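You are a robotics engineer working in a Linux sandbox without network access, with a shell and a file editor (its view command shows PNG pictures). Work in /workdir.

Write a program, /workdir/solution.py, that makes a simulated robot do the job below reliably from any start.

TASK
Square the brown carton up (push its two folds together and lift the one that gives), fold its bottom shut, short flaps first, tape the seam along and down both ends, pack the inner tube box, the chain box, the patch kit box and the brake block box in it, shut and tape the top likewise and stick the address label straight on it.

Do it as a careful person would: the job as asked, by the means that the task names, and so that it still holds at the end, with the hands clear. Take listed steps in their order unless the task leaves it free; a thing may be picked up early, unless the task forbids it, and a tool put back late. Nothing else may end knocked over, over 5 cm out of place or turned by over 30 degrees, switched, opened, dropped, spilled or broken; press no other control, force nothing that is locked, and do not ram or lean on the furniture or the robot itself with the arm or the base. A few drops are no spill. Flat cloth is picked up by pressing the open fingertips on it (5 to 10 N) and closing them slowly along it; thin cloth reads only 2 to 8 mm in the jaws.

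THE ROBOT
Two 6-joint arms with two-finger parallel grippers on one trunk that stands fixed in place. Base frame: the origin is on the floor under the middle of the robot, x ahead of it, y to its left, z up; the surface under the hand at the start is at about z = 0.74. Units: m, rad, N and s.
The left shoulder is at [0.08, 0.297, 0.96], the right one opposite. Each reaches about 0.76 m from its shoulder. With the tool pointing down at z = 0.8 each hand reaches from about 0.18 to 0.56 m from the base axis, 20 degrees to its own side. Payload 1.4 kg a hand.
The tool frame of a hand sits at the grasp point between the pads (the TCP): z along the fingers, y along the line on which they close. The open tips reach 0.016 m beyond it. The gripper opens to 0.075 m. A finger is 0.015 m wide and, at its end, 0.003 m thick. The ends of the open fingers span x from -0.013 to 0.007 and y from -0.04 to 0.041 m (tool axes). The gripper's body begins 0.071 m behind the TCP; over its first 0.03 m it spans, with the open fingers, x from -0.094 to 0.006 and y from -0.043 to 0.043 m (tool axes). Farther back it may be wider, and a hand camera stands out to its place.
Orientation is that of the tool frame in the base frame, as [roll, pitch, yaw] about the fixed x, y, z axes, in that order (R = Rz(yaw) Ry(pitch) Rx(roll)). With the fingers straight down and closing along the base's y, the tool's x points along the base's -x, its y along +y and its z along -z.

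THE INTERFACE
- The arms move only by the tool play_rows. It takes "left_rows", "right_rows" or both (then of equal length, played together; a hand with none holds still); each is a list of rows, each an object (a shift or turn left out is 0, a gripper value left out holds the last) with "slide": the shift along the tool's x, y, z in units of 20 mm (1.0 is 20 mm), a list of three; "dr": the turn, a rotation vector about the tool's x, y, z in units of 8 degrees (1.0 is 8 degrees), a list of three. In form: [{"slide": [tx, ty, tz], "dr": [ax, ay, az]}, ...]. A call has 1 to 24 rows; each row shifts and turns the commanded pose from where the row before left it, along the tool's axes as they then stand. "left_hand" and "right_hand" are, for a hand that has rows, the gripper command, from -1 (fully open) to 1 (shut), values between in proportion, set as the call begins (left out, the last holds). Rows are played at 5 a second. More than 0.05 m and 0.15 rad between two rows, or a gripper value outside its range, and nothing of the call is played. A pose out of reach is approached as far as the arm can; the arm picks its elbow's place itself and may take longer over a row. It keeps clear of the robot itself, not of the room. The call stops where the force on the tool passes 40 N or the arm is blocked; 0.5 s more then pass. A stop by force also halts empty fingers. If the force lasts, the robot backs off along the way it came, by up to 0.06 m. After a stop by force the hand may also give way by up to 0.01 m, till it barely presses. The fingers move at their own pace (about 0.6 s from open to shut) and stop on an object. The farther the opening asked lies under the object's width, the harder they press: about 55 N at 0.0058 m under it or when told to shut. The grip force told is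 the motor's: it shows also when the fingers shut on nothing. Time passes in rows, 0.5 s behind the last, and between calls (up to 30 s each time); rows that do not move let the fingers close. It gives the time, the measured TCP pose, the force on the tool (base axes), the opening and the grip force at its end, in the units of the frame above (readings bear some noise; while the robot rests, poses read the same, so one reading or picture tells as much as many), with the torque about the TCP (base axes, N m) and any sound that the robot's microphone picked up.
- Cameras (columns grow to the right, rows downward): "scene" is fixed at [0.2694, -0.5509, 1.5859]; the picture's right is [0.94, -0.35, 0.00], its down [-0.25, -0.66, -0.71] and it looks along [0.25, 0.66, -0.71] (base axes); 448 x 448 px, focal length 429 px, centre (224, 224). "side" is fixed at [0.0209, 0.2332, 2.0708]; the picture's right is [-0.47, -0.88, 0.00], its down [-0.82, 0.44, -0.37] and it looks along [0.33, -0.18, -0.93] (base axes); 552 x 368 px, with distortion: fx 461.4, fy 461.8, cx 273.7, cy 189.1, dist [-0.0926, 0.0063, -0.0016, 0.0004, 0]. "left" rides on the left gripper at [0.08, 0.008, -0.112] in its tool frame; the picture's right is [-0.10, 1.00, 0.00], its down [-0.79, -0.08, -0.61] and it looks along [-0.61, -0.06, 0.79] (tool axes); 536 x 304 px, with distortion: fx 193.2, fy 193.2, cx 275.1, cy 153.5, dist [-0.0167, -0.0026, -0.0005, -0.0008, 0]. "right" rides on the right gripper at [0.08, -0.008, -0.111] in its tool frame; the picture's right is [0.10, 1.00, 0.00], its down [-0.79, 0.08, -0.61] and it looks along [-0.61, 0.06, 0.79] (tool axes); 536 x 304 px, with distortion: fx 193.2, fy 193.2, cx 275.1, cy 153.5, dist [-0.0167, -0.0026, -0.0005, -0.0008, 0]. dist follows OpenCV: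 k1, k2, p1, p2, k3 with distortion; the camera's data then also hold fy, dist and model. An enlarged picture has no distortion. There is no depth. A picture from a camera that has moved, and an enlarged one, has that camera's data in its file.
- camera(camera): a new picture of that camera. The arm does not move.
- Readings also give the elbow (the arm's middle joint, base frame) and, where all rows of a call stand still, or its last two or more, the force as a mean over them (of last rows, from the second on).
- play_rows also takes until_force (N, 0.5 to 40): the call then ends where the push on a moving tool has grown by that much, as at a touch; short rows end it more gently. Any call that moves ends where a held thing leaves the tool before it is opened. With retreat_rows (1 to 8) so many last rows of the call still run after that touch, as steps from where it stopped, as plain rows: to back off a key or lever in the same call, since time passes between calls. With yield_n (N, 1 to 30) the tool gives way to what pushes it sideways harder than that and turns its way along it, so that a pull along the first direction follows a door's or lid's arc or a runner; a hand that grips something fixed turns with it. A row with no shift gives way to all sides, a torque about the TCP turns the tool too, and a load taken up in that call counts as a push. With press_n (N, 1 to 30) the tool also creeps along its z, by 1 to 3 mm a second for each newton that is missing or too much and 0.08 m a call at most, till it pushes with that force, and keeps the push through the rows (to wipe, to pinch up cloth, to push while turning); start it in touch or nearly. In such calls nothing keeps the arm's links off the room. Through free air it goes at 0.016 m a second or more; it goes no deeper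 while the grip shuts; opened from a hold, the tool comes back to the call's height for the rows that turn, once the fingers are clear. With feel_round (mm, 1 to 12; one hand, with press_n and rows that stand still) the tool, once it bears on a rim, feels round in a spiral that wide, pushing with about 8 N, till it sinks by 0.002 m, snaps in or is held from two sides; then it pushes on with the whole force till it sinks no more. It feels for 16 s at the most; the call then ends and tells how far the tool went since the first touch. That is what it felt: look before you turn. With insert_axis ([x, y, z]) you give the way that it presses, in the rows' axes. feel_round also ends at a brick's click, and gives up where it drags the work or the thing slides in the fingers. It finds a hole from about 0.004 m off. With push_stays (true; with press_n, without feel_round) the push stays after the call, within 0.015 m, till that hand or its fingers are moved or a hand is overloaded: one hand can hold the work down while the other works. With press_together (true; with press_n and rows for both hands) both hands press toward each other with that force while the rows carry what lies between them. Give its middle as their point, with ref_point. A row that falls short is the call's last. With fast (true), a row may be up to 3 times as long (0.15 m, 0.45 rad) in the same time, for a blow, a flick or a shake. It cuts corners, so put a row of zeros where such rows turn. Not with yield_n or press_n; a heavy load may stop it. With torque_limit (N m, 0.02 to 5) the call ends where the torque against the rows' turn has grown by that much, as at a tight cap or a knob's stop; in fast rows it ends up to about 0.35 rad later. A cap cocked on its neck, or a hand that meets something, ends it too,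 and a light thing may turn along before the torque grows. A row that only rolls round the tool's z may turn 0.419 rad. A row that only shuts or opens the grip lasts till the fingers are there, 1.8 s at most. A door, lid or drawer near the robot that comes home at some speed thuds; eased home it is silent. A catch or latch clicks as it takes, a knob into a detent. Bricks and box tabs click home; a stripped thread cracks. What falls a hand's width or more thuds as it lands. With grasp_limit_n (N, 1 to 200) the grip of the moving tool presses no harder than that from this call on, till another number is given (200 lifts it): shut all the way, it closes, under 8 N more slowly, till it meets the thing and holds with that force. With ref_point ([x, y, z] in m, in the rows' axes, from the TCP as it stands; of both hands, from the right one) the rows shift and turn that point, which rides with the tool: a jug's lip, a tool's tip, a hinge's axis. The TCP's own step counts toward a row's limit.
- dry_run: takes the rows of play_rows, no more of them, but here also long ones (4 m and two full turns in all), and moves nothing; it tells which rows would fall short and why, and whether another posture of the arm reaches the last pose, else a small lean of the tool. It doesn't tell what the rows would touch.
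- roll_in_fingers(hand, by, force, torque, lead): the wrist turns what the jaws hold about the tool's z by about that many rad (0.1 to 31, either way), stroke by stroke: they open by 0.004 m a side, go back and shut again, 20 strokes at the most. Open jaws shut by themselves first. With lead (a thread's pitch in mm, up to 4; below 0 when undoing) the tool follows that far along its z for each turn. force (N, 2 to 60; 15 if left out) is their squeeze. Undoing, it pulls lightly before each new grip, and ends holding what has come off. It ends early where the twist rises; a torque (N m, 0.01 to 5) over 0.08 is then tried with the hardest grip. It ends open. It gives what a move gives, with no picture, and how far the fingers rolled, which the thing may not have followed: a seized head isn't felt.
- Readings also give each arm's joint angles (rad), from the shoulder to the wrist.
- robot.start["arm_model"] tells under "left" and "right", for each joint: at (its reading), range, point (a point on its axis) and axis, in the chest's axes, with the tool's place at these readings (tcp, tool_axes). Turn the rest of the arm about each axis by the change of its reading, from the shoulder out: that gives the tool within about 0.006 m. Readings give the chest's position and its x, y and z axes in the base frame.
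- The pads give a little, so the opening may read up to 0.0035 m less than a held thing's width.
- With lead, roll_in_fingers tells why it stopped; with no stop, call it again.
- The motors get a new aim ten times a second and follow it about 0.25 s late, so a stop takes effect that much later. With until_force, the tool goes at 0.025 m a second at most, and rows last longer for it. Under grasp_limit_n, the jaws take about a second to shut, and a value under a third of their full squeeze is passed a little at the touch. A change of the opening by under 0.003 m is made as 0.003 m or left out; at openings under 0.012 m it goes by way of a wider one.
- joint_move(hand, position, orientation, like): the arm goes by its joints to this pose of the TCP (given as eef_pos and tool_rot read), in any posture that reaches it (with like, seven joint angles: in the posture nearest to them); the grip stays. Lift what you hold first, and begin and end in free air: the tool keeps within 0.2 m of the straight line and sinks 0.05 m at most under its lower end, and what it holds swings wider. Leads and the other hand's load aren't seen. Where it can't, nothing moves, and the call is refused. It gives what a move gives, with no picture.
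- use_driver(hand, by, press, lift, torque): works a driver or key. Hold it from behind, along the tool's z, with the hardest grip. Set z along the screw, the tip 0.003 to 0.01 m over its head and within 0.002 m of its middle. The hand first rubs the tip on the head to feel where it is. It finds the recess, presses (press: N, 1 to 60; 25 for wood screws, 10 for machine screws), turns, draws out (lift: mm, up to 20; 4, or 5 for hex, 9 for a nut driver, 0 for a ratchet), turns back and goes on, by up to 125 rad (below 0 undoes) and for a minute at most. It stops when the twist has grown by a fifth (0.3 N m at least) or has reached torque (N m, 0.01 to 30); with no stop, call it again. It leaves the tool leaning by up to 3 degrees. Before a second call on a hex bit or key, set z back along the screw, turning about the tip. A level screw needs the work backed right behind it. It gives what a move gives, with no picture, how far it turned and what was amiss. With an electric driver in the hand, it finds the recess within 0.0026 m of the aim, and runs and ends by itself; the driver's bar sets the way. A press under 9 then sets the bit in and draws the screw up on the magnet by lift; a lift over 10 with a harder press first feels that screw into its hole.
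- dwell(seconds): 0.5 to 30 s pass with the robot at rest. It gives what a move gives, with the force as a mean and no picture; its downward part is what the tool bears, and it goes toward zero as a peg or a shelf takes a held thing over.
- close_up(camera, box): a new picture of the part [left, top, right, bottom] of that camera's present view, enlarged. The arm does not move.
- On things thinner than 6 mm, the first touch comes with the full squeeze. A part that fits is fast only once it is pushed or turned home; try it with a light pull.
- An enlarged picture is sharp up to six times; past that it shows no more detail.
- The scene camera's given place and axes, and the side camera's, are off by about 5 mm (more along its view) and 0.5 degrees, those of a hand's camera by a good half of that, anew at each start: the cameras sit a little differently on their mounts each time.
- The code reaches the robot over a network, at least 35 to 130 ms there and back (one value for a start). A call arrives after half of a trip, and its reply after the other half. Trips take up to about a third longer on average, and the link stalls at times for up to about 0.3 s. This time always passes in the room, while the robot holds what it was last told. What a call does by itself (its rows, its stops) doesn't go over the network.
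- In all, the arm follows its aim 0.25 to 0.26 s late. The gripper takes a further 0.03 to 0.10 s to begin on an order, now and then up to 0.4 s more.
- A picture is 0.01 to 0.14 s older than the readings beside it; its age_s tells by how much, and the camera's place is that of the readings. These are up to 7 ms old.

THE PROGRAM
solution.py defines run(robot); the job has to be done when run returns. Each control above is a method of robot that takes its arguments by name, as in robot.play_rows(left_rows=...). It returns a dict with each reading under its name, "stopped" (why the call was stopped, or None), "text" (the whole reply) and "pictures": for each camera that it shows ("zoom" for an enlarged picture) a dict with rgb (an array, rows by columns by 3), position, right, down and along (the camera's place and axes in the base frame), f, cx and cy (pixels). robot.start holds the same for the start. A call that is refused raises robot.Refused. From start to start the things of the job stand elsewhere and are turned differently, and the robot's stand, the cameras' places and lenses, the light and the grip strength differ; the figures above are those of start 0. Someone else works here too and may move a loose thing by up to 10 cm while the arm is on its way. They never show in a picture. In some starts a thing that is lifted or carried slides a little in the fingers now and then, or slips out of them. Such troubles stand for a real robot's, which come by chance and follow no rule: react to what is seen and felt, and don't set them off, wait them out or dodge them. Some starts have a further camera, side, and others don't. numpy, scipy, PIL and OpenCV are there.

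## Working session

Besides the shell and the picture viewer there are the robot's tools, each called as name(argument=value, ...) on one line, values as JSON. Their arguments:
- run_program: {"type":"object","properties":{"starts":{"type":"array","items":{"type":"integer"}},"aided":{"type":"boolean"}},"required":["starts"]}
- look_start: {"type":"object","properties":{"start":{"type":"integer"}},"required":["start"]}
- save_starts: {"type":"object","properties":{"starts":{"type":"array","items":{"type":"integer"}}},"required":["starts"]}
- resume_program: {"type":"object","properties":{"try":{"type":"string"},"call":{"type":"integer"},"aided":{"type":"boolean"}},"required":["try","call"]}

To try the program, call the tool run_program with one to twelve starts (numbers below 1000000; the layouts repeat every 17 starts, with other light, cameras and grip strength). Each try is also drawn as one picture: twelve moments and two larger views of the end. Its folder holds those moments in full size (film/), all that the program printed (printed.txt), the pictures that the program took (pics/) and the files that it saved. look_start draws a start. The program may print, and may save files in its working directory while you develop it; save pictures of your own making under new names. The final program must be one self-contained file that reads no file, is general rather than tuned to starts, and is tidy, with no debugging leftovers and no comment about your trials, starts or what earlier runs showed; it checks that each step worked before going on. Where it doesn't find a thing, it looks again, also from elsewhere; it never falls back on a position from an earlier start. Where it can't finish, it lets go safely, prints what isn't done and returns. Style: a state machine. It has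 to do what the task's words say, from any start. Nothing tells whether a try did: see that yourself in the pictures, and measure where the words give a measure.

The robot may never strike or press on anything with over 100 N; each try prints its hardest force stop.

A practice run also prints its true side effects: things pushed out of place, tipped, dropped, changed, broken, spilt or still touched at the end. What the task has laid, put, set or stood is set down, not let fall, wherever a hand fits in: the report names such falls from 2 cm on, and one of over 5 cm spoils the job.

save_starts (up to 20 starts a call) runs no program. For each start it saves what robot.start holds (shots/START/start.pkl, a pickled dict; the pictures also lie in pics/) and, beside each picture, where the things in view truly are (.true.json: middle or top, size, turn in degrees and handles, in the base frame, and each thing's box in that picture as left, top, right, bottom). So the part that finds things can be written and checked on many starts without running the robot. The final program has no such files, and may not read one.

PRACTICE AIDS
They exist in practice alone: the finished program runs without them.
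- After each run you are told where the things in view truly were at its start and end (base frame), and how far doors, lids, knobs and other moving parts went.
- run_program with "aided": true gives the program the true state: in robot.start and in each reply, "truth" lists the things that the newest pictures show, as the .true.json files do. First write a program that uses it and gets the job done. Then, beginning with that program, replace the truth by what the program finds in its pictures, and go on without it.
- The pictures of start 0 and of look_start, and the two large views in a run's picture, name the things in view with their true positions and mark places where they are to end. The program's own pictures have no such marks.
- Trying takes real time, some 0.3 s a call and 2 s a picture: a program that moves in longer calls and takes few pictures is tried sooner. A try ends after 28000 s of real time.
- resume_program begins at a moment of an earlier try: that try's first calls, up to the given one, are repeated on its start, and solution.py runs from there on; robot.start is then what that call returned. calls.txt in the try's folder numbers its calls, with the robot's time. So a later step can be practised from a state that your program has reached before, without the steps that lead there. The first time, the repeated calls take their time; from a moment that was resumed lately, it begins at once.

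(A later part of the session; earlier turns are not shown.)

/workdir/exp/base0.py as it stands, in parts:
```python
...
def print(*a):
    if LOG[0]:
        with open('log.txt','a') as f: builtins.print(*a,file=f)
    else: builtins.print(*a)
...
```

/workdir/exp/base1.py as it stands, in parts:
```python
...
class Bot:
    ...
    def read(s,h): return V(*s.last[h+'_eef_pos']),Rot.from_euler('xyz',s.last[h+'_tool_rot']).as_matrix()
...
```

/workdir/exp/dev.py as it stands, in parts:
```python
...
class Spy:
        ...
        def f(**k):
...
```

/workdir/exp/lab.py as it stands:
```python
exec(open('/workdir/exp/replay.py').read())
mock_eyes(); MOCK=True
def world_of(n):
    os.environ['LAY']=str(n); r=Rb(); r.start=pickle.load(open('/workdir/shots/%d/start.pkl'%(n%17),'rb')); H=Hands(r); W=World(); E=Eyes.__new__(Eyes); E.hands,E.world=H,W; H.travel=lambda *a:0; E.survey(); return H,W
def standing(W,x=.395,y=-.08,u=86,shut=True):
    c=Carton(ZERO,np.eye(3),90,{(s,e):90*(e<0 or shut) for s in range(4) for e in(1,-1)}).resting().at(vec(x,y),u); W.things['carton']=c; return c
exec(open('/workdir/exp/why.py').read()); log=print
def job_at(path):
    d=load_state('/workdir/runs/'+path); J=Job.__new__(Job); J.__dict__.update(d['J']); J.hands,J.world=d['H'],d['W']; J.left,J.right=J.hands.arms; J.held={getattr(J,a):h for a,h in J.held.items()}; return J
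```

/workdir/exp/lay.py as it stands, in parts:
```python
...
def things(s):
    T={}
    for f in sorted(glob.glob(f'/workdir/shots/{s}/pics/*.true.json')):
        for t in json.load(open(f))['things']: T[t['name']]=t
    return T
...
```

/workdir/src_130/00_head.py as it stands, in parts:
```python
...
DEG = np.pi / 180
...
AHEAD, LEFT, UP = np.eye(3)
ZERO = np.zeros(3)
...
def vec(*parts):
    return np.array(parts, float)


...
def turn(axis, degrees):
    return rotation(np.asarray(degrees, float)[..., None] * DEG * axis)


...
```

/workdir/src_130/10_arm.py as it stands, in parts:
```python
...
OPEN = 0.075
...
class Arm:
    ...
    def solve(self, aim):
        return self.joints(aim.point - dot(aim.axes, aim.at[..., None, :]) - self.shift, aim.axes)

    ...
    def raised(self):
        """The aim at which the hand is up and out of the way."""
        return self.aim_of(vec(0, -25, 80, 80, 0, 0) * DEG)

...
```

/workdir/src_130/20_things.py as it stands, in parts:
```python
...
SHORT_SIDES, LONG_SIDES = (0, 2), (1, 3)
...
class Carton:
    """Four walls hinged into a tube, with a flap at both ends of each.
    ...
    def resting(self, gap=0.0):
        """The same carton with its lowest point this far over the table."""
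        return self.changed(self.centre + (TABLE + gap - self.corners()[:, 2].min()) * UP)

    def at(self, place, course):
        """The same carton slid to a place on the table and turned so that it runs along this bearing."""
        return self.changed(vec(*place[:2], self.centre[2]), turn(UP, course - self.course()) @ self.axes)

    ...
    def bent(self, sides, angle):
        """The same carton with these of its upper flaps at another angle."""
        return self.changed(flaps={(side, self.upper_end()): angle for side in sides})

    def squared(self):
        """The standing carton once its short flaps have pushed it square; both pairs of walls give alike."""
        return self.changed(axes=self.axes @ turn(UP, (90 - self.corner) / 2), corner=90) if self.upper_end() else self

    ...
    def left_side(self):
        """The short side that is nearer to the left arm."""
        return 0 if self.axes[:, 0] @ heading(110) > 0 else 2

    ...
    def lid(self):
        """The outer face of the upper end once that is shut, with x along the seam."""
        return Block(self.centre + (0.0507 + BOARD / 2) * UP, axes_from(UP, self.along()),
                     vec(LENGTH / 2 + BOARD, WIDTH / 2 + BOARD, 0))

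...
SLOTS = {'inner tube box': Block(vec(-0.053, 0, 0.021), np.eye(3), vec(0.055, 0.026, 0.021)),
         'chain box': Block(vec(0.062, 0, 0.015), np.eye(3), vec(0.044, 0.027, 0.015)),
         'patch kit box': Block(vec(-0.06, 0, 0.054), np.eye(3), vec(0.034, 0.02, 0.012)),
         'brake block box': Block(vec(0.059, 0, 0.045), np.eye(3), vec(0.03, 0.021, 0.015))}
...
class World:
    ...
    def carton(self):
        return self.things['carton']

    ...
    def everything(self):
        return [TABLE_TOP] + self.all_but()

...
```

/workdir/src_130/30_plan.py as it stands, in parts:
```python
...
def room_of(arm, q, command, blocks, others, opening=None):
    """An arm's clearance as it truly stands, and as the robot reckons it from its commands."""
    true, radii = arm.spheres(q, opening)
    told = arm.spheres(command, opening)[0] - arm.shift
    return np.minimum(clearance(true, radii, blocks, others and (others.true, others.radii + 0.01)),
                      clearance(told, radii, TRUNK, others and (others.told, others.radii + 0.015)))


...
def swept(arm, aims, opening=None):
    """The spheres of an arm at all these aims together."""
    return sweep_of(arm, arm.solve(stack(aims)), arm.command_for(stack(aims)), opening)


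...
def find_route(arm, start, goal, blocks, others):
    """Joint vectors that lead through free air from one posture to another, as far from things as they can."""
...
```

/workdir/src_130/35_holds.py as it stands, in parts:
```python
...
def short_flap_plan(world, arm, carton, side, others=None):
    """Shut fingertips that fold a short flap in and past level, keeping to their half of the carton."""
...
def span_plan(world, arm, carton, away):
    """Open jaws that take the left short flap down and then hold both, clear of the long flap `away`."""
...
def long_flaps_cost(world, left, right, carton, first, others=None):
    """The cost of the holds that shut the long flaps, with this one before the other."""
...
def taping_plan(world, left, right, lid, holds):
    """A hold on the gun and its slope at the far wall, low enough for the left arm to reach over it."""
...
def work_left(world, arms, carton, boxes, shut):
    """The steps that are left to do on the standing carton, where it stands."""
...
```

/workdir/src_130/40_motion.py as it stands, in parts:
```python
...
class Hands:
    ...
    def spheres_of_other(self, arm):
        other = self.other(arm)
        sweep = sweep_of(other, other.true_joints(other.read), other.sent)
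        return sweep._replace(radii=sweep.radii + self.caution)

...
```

```bash
cd /workdir; grep -n "WORK_SPOT\b.*=\|WORK_COURSE" src/35_holds.py | head -3; grep -n "^def work_left" -A32 src/35_holds.py;  grep -n "^def shutting_cost" -A14 src/35_holds.py; cat > /tmp/t.py <<'EOF'
exec(open('/workdir/exp/lab.py').read())
j=job_at('130_start155/state1435.pkl'); H=j.hands; l,r=H.arms; print(H.caution)
for c in (H.caution,0):
    H.caution=c; q=l.solve(l.aim); g=l.solve(l.raised()); O=H.spheres_of_other(l); B=j.world.everything()
    Q=q+(g-q)*np.linspace(0,.3,13)[:,None]; print((room_of(l,Q,Q-l.offset,[],O)*1e3).round(),(room_of(l,Q,Q-l.offset,B,None)*1e3).round())
    try: print([(x/DEG).round() for x in [q]+find_route(l,q,g,B,O)])
    except Trouble as e: print(e)
j=job_at('130_start155/state930.pkl'); l,r=j.hands.arms; c0=j.world.carton
for x in (.37,.39,.41):
  for y in (-.11,-.09,-.07):
    o=[]
    for u in (82,85,88,91):
        c=j.world.things['carton']=c0.at(vec(x,y),u); (h,s),cost=taping_plan(j.world,l,r,c.lid(),[j.held[r].hold]); o.append('%3d %6.1f'%(s,cost))
    print(x,y,*o,sep=' | ')
EOF
OMP_NUM_THREADS=1 python3 /tmp/t.py; grep -h "carry carton" runs/130*/log.txt | grep "z1.00" | cut -c1-60
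```

```text
4:WORK_SPOT, WORK_COURSE = vec(0.385, -0.09), 88      # where both hands get best at the standing carton
112:        return (ways, square), cost + min(carrying_cost(world, arms, square, square.at(WORK_SPOT, WORK_COURSE), tip), 20 * TIGHT) / 4
549:def work_left(world, arms, carton, boxes, shut):
550-    """The steps that are left to do on the standing carton, where it stands."""
551-    (left, right), carton = arms, carton.squared().bent(range(4), 0)
552-    steps = [lambda name=name: slot_costs(world, packer_of(arms, name), carton, name).min() for name in boxes]
553-    if shut and 'label' in world.things:
554-        steps += [lambda: peeling_plan(world, arms, carton.bent(range(4), 90))[1]]
555-    if not shut:
556-        steps += [lambda: taping_plan(world, left, right, carton.lid(), TAPING_HOLDS)[1],
557-                  lambda: min(shutting_cost(world, left, right, carton, first) for first in LONG_SIDES)]
558-    return steps
291:def shutting_cost(world, left, right, carton, first):
292-    """The cost of all the holds that shut the upper end, with this long flap before the other."""
293-    side, carton = carton.left_side(), carton.squared()
294-    span, cost = span_plan(world, left, carton, first)
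295-    spanning = swept(left, span[-1:], OPEN)
296-    cost += long_flaps_cost(world, left, right, carton.bent(SHORT_SIDES, 92), first, spanning)
297-    if cost < UNFIT:
298-        cost += short_flap_plan(world, left, carton, side)[1]
299-        cost += short_flap_plan(world, right, carton, 2 - side, spanning)[1]
300-    return cost
301-
302-
303-def brace_plan(world, arm, lid, others):
304-    """Shut fingertips that press the carton to the table beside the seam."""
305-    index, along, across = grid(np.arange(len(STEEP)), (-0.06, -0.02, 0.02, 0.06), (-0.048, 0.048))
0.012
[-12. -10.  -8. -10. -15. -22. -30. -40. -46. -47. -51. -52. -49.] [ 15.  27.  38.  50.  61.  72.  83.  94.  99. 100. 102. 103. 104.]
the left arm has no free way
[  0.   2.   4.   2.  -3. -10. -18. -28. -34. -35. -39. -40. -37.] [ 15.  27.  38.  50.  61.  72.  83.  94.  99. 100. 102. 103. 104.]
[array([-52.,  40.,  77.,  48.,  -2., -13.]), array([-40.,   9.,  68.,  53.,  21., -11.]), array([ -0., -25.,  80.,  80.,   0.,  -0.])]
0.37 | -0.11 |  20 5645.2 |  20 5645.5 |  20 13648.9 |  20 13235.7
0.37 | -0.09 |  20 5635.0 |  20 5559.3 |  20 5635.9 |  20 7724.9
0.37 | -0.07 |  30 7636.8 |  25   80.1 |  20   80.1 |  20 7666.3
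0.39 | -0.11 |  15   59.4 |  10   57.9 |  10   58.3 |  15   59.9
0.39 | -0.09 |  20    5.1 |  20    3.2 |  15    2.8 |  15    4.2
0.39 | -0.07 |  30    4.7 |  25   79.1 |  20    3.4 |  15    3.8
0.41 | -0.11 |  15    3.4 |  10    2.2 |   5    1.9 |  15    3.4
0.41 | -0.09 |  25   78.6 |  20    2.6 |  15    1.9 |  15    2.0
0.41 | -0.07 |  35 7583.8 |  30 7580.6 |  25    3.4 |  20    2.3
#433 carry carton 0.413 -0.090 0.792 u87 z1.00 th88 B0=90 T1
#420 carry carton 0.391 -0.091 0.792 u88 z1.00 th88 B0=90 T1
#584 carry carton 0.383 -0.089 0.792 u87 z1.00 th89 B0=90 B1
#448 carry carton 0.385 -0.091 0.792 u87 z1.00 th89 B0=90 B1
#457 carry carton 0.385 -0.091 0.792 u87 z1.00 th89 B0=90 B1
#463 carry carton 0.386 -0.091 0.792 u86 z1.00 th89 B0=90 B1
#448 carry carton 0.383 -0.094 0.792 u84 z1.00 th88 B0=90 B1
```

```bash
cd /workdir; cat > /tmp/t.py <<'EOF'
exec(open('/workdir/exp/lab.py').read())
j=job_at(sys.argv[1]); W=j.world; c0=W.carton
top=c0.bent(range(4),0); bot=Carton(ZERO,turn(AHEAD,180),90).resting()
for nm,c0,boxes in(('top',top,list(SLOTS)),('bottom',bot,[])):
  print(nm)
  for x in (.38,.395,.41):
    for y in (-.11,-.095,-.08):
      o=[]
      for u in (84,87,90,93):
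        c=W.things['carton']=c0.at(vec(x,y),u); v=[min(99,f()) for f in work_left(W,j.hands.arms,c,boxes,False)]; o.append('%2.0f %2.0f %2.0f'%(max(v[:-2]+[0]),*v[-2:]))
      print('%.3f %.3f'%(x,y),*o,sep=' | ')
EOF
export OMP_NUM_THREADS=1; (python3 /tmp/t.py 130_start155/state898.pkl > /tmp/a.txt 2>&1 & python3 /tmp/t.py 130_start145/$(ls runs/130_start145 | grep -E 'state8[6-9]' | tail -1) > /tmp/b.txt 2>&1; wait); paste /tmp/a.txt /tmp/b.txt
```

```text
top	top
0.380 -0.110 |  0  4 11 |  0  3 11 |  0 80 61 |  0 99 11	0.380 -0.110 |  0  3 11 |  0  2 11 |  0  3 61 |  1  3 11
0.380 -0.095 |  0  4 11 |  0  4 11 |  0 62 61 |  0 99 11	0.380 -0.095 |  0  3 11 |  0  2 11 |  0  3 61 |  1  4 11
0.380 -0.080 |  0  4 11 |  0  3 11 |  0 80 61 |  0 99 61	0.380 -0.080 |  0  3 11 |  0  3 11 |  0  3 61 |  0  4 11
0.395 -0.110 |  0  3 11 |  0  2 11 |  0  3 61 |  1 79 11	0.395 -0.110 |  0  3 11 |  0  2 11 |  1  2 61 |  1  2 11
0.395 -0.095 |  0  3 11 |  0  2 11 |  0  3 61 |  0 79 11	0.395 -0.095 |  0  3 11 |  0  1 11 |  0  1 61 |  1  2 11
0.395 -0.080 |  0 79 11 |  0  3 11 |  0  3 61 |  0 62 11	0.395 -0.080 |  0  3 11 |  0  2 11 |  0  2 61 |  0  3 11
0.410 -0.110 |  0  4 11 |  0  2 11 |  0  3 61 |  1  3 11	0.410 -0.110 |  0  3 11 |  0  2 11 |  1  1 61 |  1  2 11
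0.410 -0.095 |  0  3 11 |  0  2 11 |  0  1 61 |  1  2 11	0.410 -0.095 |  0  3 11 |  0  2 11 |  0  1 61 |  1  1 11
0.410 -0.080 |  0 79 11 |  0  2 11 |  0  2 61 |  0  3 11	0.410 -0.080 |  0 79 11 |  0  3 11 |  0  2 61 |  1  1 11
bottom	bottom
0.380 -0.110 |  0  2 11 |  0  3 11 |  0  3 61 |  0 99 12	0.380 -0.110 |  0  1 11 |  0  1 11 |  0  2 62 |  0  2 83
0.380 -0.095 |  0  1 11 |  0  2 11 |  0  2 61 |  0 99 12	0.380 -0.095 |  0  1 11 |  0  1 11 |  0  1 61 |  0  2 69
0.380 -0.080 |  0 60 11 |  0  2 11 |  0  2 61 |  0 99 12	0.380 -0.080 |  0  2 11 |  0  2 11 |  0  1 61 |  0  2 12
0.395 -0.110 |  0  1 11 |  0  2 11 |  0  2 61 |  0  3 12	0.395 -0.110 |  0  1 11 |  0  0 12 |  0  1 99 |  0  1 99
0.395 -0.095 |  0  2 11 |  0  1 11 |  0  2 61 |  0  2 12	0.395 -0.095 |  0  2 11 |  0  0 11 |  0  1 62 |  0  1 82
0.395 -0.080 |  0  3 11 |  0  1 11 |  0  2 61 |  0  3 12	0.395 -0.080 |  0  2 11 |  0  2 11 |  0  1 61 |  0  1 69
0.410 -0.110 |  0  2 11 |  0  1 11 |  0  1 62 |  0  2 75	0.410 -0.110 |  0  1 11 |  0  0 12 |  0  1 99 |  0  1 99
0.410 -0.095 |  0  3 11 |  0  2 11 |  0  1 61 |  0  1 12	0.410 -0.095 |  0  3 11 |  0  1 12 |  0  0 99 |  0  1 83
0.410 -0.080 |  0  3 11 |  0  2 11 |  0  1 61 |  0  1 12	0.410 -0.080 |  0  3 11 |  0  2 12 |  0  1 62 |  0  1 82
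```

```bash
cd /workdir; cat > /tmp/t.py <<'EOF'
exec(open('/workdir/exp/lab.py').read())
j=job_at('130_start155/state898.pkl'); W=j.world; top=W.carton.bent(range(4),0); l,r=j.hands.arms
for u in np.arange(84,95,1):
    c=W.things['carton']=top.at(vec(.395,-.093),u).squared(); side=c.left_side(); o=[]
    for first in LONG_SIDES:
        span,a=span_plan(W,l,c,first); sp=swept(l,span[-1:],OPEN)
        o.append([round(x) for x in(a,long_flaps_cost(W,l,r,c.bent(SHORT_SIDES,92),first,sp),short_flap_plan(W,l,c,side)[1],short_flap_plan(W,r,c,2-side,sp)[1])])
    print(u,*o)
EOF
OMP_NUM_THREADS=1 python3 /tmp/t.py; grep -n "^def short_flap_plan" -A92 src/35_holds.py | cut -d- -f2- | cut -c1-170
```

```text
84 [0, 131, 2, 57] [0, 3, 2, 6]
85 [0, 6326, 2, 57] [0, 3, 2, 6]
86 [0, 6326, 2, 57] [0, 2, 2, 6]
87 [0, 6342, 2, 57] [0, 2, 2, 6]
88 [0, 6405, 2, 57] [0, 2, 2, 56]
89 [0, 6950, 2, 58] [0, 2, 2, 56]
90 [0, 7013, 2, 58] [0, 2, 2, 56]
91 [0, 7592, 3, 58] [0, 2, 3, 56]
92 [0, 7593, 3, 58] [0, 2, 3, 6]
93 [0, 7656, 3, 58] [0, 2, 3, 6]
94 [0, 8861, 3, 58] [0, 2, 3, 6]
165:def short_flap_plan(world, arm, carton, side, others=None):
    """Shut fingertips that fold a short flap in and past level, keeping to their half of the carton."""
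    end, out = carton.upper_end(), unit(carton.wall(side).centre - carton.centre)
    start, stages = carton.flaps[side, end], []
    angles = [start - 20, *(start + (90 - start) * vec(0, 0.11, 0.22, 0.33, 0.5, 0.67, 0.83, 1))]
    angles += [102, 112 if end == BOTTOM else 105, 102]
    for angle in angles:
        bent = carton.changed(flaps={(k, end): max(angle, carton.flaps[k, end]) for k in SHORT_SIDES})
        bent = bent.squared() if angle > 25 else bent
        face, across, _ = bent.flap(side, end).axes.T
        point = carton.hinge(side, end) + FLAP_LEVER * (UP * np.cos(angle * DEG) - out * np.sin(angle * DEG))
        lean = np.arccos(np.clip(-ATTITUDES[:, :, 2] @ face, -1, 1)) / DEG
        axes = ATTITUDES[(lean < 70) & ((lean > 50) & (np.abs(ATTITUDES[:, :, 0] @ face) < 0.3) | (angle > 25))]
        blocks = world.around() + [bent.wall(k)._replace(margin=0.004) for k in range(4)]
        blocks += [bent.flap(k, end)._replace(margin=-0.01 if k == side or bent.flaps[k, end] > 80 else 0.004)
                   for k in range(4)]
        blocks.append(Block(carton.centre - 0.2 * out, axes_from(UP, out), vec(0.2, 0.25, 0.6), 0.008))
        aims = touch_aims(point + BOARD / 2 * face, -face, axes, np.clip(angle - start, 0, 20) / 5)
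        # The fingertips keep to one line across the flap whichever of their corners leads, or they would drag it aside.
        aside = np.outer(dot(across @ axes, aims.at - TIP_CORNERS.mean(0)), across)
        stages.append(Stage(shifted(aims, aside, aims.force), blocks, 0.3 * (-axes[:, :, 2] @ face) * (angle < 60)))
    way, cost = choose(arm, stages[:-1] + [stages[-1]._replace(others=others)], 0)
    # They first bear a little toward the corner that wants to close, so that the push keeps the carton square.
    sharp = -carton.wall(side).axes[:, 1]
    return [shifted(aim, (0.005 - (way[2].point - carton.hinge(side, end)) @ sharp) * sharp, aim.force) for aim in way], cost


def span_plan(world, arm, carton, away):
    """Open jaws that take the left short flap down and then hold both, clear of the long flap `away`."""
    side, end = carton.left_side(), carton.upper_end()
    out, stages = unit(carton.wall(side).centre - carton.centre), []
    axes, _ = jaws_along(out, np.arange(-50, 51, 5))
    for angle in (30, 50, 65, 80, 95):
        point = (carton.hinge(side, end) + 0.0725 * (UP * np.cos(angle * DEG) - out * np.sin(angle * DEG))
                 - 0.039 * out + BOARD / 2 * UP - 0.005 * carton.wall(away).axes[:, 0])
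        blocks = world.around() + carton.blocks()[:4]
        blocks += [carton.flap(away, end, max(45 * (angle > 90), carton.flaps[away, end])), carton.flap(4 - away, end)]
        stages.append(Stage(Aim(point, axes, touch_aims(point, -UP, axes).at * vec(1, 0, 1),
                                -UP * np.clip(angle - 60, 0, 30) / 6), blocks))
    return choose(arm, stages, OPEN, rigid=True)


def pinch_plan(world, arm, poses, side, others=None, leave=0.05):
    """Jaws that come down over a standing flap, go with it through the carton's poses and draw off it again."""
    flaps = [pose.flap(side, pose.upper_end()) for pose in poses]
    spot, lean, flip = grid(np.linspace(-1, 1, 7) * (flaps[0].half[1] - 0.012), np.arange(-80, 81, 5), (-1, 1))
    z = turn(AHEAD, lean) @ -UP
    axes, stages = axes_from(z, np.cross(AHEAD, z) * flip[:, None]), []
    for i, back in [(0, 0.05)] + [(i, 0) for i in range(len(poses))] + [(-1, leave)]:
        blocks = [block._replace(margin=-0.003) for block in poses[i].blocks()]
        blocks.append(flaps[i]._replace(half=flaps[i].half + back * AHEAD))
        stages.append(Stage(placed(Aim((0.018 + back) * UP + spot[:, None] * LEFT, axes), flaps[i]),
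                            world.around() + blocks, 0, others))
    return choose(arm, stages, 0.014, rigid=True)


def bend_plan(world, arm, carton, side, angles, others, leave=0.05):
    return pinch_plan(world, arm, [carton.bent([side], angle) for angle in angles], side, others, leave)


def truing_plan(world, arms, carton, goal):
    """Both hands on the short flaps of the standing tube, which they draw to a goal and a little past square."""
    poses = [carton.toward(goal, min(part, 1)).changed(corner=carton.corner + (92 - carton.corner) * part)
             for part in (0, 0.25, 0.5, 0.75, 1, 1.2, 1)]
    ways, total, others = {}, 0, None
    for arm in arms:
        ways[arm], cost = pinch_plan(world, arm, poses, carton.side_of(arm), others)
        total, others = total + cost, swept(arm, ways[arm][-2:], 0.034)
    return ways, total


def seam_plan(world, arm, carton, others, taping):
    """Jaws that bear on both long flaps across the seam and take them down; also their opening at each aim.

    They keep clear of the other arm, first as it holds a flap and then as it comes taping.
    """
    end, lid = carton.upper_end(), carton.lid()
    start = min(carton.flaps[side, end] for side in LONG_SIDES) - 3
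    axes, cost = jaws_along(lid.axes[:, 1], np.arange(-50, 51, 5), (-5, 0, 5))
    cost = cost + 2 * np.maximum(axes[:, 2, 2] + 0.87, 0)
    moments = [(start, 0.05, 0)] + [(start + (68 - start) * part, 0, 5 * part) for part in (0, 0.35, 0.7, 1)]
    stages, openings = [], []
    for angle, above, force in moments + [(80, 0, 5.5), (90, 0, 6)]:
        flaps = [carton.flap(side, end, max(angle, carton.flaps[side, end] - 3)) for side in LONG_SIDES]
        high, low = sorted((flap.centre + flap.axes @ vec(BOARD / 2, 0, 0.019) for flap in flaps), key=lambda p: -p[2])
        across = (low - high) @ lid.axes[:, 1]
        openings.append(min(OPEN, abs(across)))
        point = high + np.sign(across) * openings[-1] / 2 * lid.axes[:, 1] + SEAM_SPOT * lid.axes[:, 0] + above * UP
        push = -force * sum(flap.axes[:, 0] * (angle >= carton.flaps[side, end] - 3) for side, flap in zip(LONG_SIDES, flaps))
        stages.append(Stage(Aim(point, axes, touch_aims(point, -UP, axes).at * vec(1, 0, 1), push * vec(0.5, 0.5, 1)),
                            world.around() + carton.blocks()[:4], cost, taping if angle == 90 else others if angle < 70 else None))
    aims, cost = choose(arm, stages, OPEN, rigid=True)
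    return (aims, openings), cost
```

```bash
cd /workdir; wc -l src/*.py; cat src/40_motion.py
```

```text
    89 src/00_head.py
   169 src/10_arm.py
   261 src/20_things.py
   181 src/30_plan.py
   558 src/35_holds.py
   200 src/40_motion.py
   237 src/50_vision.py
   382 src/55_eyes.py
   799 src/60_steps.py
  2876 total
# ---------------------------------------------------------------- motion

def shifted(aim, shift, force=ZERO):
    return aim._replace(point=aim.point + shift, force=force)


def blend(a, b, part):
    """The aim that lies this part of the way from a to b, with b's tool point going straight."""
    start = a.point + a.axes @ (b.at - a.at)
    return Aim(start + (b.point - start) * part, a.axes @ rotation(rotation_vector(a.axes.T @ b.axes) * part),
               b.at, a.force + (b.force - a.force) * part)


class Hands:
    """Turns aims in true coordinates into rows for the robot, and keeps track of the replies."""

    def __init__(self, robot):
        self.robot = robot
        self.left, self.right = self.arms = Arm('left'), Arm('right')
        self.reply, self.sounds = None, ''
        self.caution = 0.0      # how much farther than usual the arms keep apart, after the robot has objected
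        self.note(robot.start)
        for arm in self.arms:
            self.restart(arm, arm.read)

    def other(self, arm):
        return self.right if arm is self.left else self.left

    def note(self, reply):
        self.reply = reply
        self.sounds += reply['text'].partition('heard:')[2].partition('\n')[0]
        for arm in self.arms:
            axes = Rotation.from_euler('xyz', reply[arm.name + '_tool_rot']).as_matrix()
            arm.read = arm.joints(np.array(reply[arm.name + '_eef_pos']), axes)

    def listen(self):
        """What has been heard since this was last asked."""
        sounds, self.sounds = self.sounds, ''
        return sounds

    def width(self, arm):
        return self.reply[arm.name + '_gripper_width']

    def bites(self, arm):
        """Whether something keeps the jaws wider than they were told to be."""
        return self.width(arm) > arm.opening + 0.001

    @staticmethod
    def restart(arm, q):
        """Begin anew from these commanded joints, with the measured pose as the aim."""
        arm.sent = arm.wanted = q
        arm.aim = arm.measured()
        arm.lead, arm.trim = np.zeros(6), np.zeros(6)

    def command(self, arm, q):
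        """Tell an arm outright where to be; rows only tell it how far to go, and the robot may bend them on its own."""
        pose = arm.chain(q)
        with suppress(self.robot.Refused):
            self.note(self.robot.joint_move(hand=arm.name, position=pose.position.tolist(),
                                            orientation=Rotation.from_matrix(pose.axes).as_euler('xyz').tolist(),
                                            like=list(self.reply[arm.name + '_joint angles'])))

    def hold_still(self, *arms):
        """Command the poses that arms have come to, since after a fault the last command is not known."""
        for arm in arms:
            q = arm.read
            self.command(arm, q)
            self.restart(arm, q)

    @staticmethod
    def row(arm, aim):
        """The row that takes an arm on to the next aim."""
        wanted = arm.command_for(aim)
        arm.trim = arm.trim * np.exp(-np.abs(wanted + arm.trim - arm.wanted).max() / 0.5)
        wanted = wanted + arm.trim
        arm.lead = np.clip(arm.lead + 5 * (wanted - arm.wanted), -LEAD, LEAD)
        sent = np.clip(wanted + arm.lead, LOWER + 0.01, UPPER - 0.01)
        old, new = arm.chain(arm.sent), arm.chain(sent)
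        while norm(new.position - old.position) > 0.049 or angle_between(old.axes, new.axes) > 0.148:
            sent = sent + 0.1 * (arm.sent - sent)
            new = arm.chain(sent)
        arm.aim, arm.wanted, arm.sent = aim, wanted, sent
        return {'slide': ((new.position - old.position) @ old.axes / 0.02).tolist(),
                'dr': (rotation_vector(old.axes.T @ new.axes) / (8 * DEG)).tolist()}

    def play(self, ways, options):
        """Play a row for each aim, in one call; tell what went wrong, if anything."""
        rows = {arm.name + '_rows': [self.row(arm, aim) for aim in way] for arm, way in ways.items()}
        try:
            self.note(self.robot.play_rows(**rows, **options))
        except self.robot.Refused as refusal:
            return str(refusal)
        return self.reply['stopped'] or ' '.join(line for line in self.reply['text'].splitlines() if 'out of reach' in line)

    def move(self, paths, step=0.025, grip=None, rest=0, **options):
        """Take the arms through their aims side by side, at most `step` metres a row."""
        grip = grip or {}
        paths = {arm: path if isinstance(path, list) else [path] for arm, path in paths.items()}
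        paths = {**{arm: [arm.aim] for arm in grip}, **paths}
        ways = {arm: [arm.aim] for arm in paths}
        for i in range(max(map(len, paths.values()))):
            goals = {arm: path[min(i, len(path) - 1)] for arm, path in paths.items()}
            count = 1
            for arm, goal in goals.items():
                old = arm.chain(arm.command_for(ways[arm][-1]) if i else arm.sent)
                new = arm.chain(arm.command_for(goal) + (0 if i else arm.trim + arm.lead))
                count = max(count, int(np.ceil(max(norm(new.position - old.position) / step,
                                                   angle_between(old.axes, new.axes) / min(0.085, 7 * step)))))
            for arm, goal in goals.items():
                ways[arm] += [blend(ways[arm][-1], goal, k / count) for k in range(1, count + 1)]
        ways = {arm: way[1:] + way[-1:] * rest for arm, way in ways.items()}
        for arm, opening in grip.items():
            arm.opening = opening
            options[arm.name + '_hand'] = float(np.clip(1 - 2 * opening / OPEN, -1, 1))
        for first in range(0, max(map(len, ways.values())), 24):
            fault = self.play({arm: way[first:first + 24] for arm, way in ways.items()}, options)
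            if fault and 'this posture; short by 0.0 m' in fault:     # the tool has only been leant a little
                aims = {arm: arm.aim for arm in ways}
                self.hold_still(*ways)
                fault = self.play({arm: [blend(arm.aim, aim, 0.5), aim] for arm, aim in aims.items()}, {})
            if fault:
                self.caution += 0.012 * ('other arm' in fault)
                self.hold_still(*self.arms)
                raise (Slip if 'left the tool' in fault else Trouble)(f'a move was cut short: {fault}')

    def draw_off(self, arm, shift, step=0.025):
        """Shift a hand away from its work; it leans as little as keeps the arm off its stops."""
        leans = np.stack(grid(*[np.arange(-20, 21, 5) * DEG] * 3), -1)
        aims = shifted(arm.aim, shift)._replace(axes=rotation(leans) @ arm.aim.axes)
        merit = np.minimum(joint_slack(arm.command_for(aims)), 0.02) - 0.01 * norm(leans)
        self.move({arm: pick(aims, merit.argmax())}, step)

    def settle(self, *arms, within=0.0015, tries=3):
        """Trim away what friction has left between the aim and the tool, except along its push."""
        for _ in range(tries):
            unsettled = []
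            for arm in arms:
                q = arm.solve(arm.aim)
                levers = arm.levers(q, arm.aim.at)
                error = q - arm.true_joints(arm.read) + SAG * (levers @ arm.aim.force + arm.load_torque(q))
                if arm.aim.force.any():
                    along = levers @ arm.aim.force
                    error -= along / STIFFNESS * (along @ error) / (along @ (along / STIFFNESS))
                if norm(error @ levers) > within or np.abs(error).max() > 10 * within:
                    arm.trim = arm.trim + 0.8 * np.clip(error, -0.04, 0.04)
                    unsettled.append(arm)
            if not unsettled:
                return
            self.move({arm: arm.aim for arm in unsettled})

    def grip(self, arm, opening, force=200):
        """Open or shut the jaws where they are, and give the width that they come to."""
        self.move({}, grip={arm: opening}, rest=3 if force == 200 else 7, grasp_limit_n=force)
        return self.width(arm)

    def feel_table(self, aims):
        """Set shut fingertips on the table; give, for each hand, by how much its height reads too great."""
        def lowest(aim):
            return (aim.point + (TIP_CORNERS - aim.at) @ aim.axes.T)[:, 2].min() - TABLE

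        aims = {arm: shifted(aim, -lowest(aim) * UP) for arm, aim in aims.items()}
        self.move({arm: [shifted(aim, 0.006 * UP), shifted(aim, -0.003 * UP, -3 * UP), shifted(aim, -0.002 * UP, -UP)]
                   for arm, aim in aims.items()}, step=0.008)
        return {arm: lowest(arm.measured()) for arm in aims}

    def feel_ahead(self, arm, direction, reach, step):
        """Creep along a direction until the tool stays two steps behind its aim; give how far it got."""
        start = arm.aim
        for way in np.arange(2 * step, reach + step / 2, step):
            self.move({arm: shifted(start, way * direction)})
            reached = (arm.measured(start.at).point - start.point) @ direction
            if way - reached > 2 * step:
                break
        return reached

    def spheres_of_other(self, arm):
        other = self.other(arm)
        sweep = sweep_of(other, other.true_joints(other.read), other.sent)
        return sweep._replace(radii=sweep.radii + self.caution)

    def travel(self, arm, goal, blocks, opening=None):
        """Take one arm through free air to an aim; the jaws narrow before it sets out, or widen when it is there."""
        if opening is not None and opening < arm.opening:
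            self.grip(arm, opening)
        if norm((arm.sent - arm.read - arm.load_torque(arm.read) / STIFFNESS) * LEVERS) > 0.018:
            self.hold_still(arm)
        q, path = arm.solve(arm.aim), []
        if room_of(arm, arm.solve(goal), arm.command_for(goal), [], self.spheres_of_other(arm)) < -0.008:
            raise Trouble(f'the {arm.name} arm would run into the robot')
        for stop in find_route(arm, q, arm.solve(goal), blocks, self.spheres_of_other(arm)):
            count = int(np.ceil(np.abs(stop - q).max() / 0.17 + 1e-9))
            path += [arm.aim_of(q + (stop - q) * k / count) for k in range(1, count + 1)]
            q = stop
        if norm(arm.command_for(goal) - arm.command_for(arm.aim)) > 1e-4:
            self.move({arm: path[:-1] + [goal]}, step=0.04)
            self.command(arm, arm.sent)
        if opening is not None and opening > arm.opening:
            self.grip(arm, opening)
```

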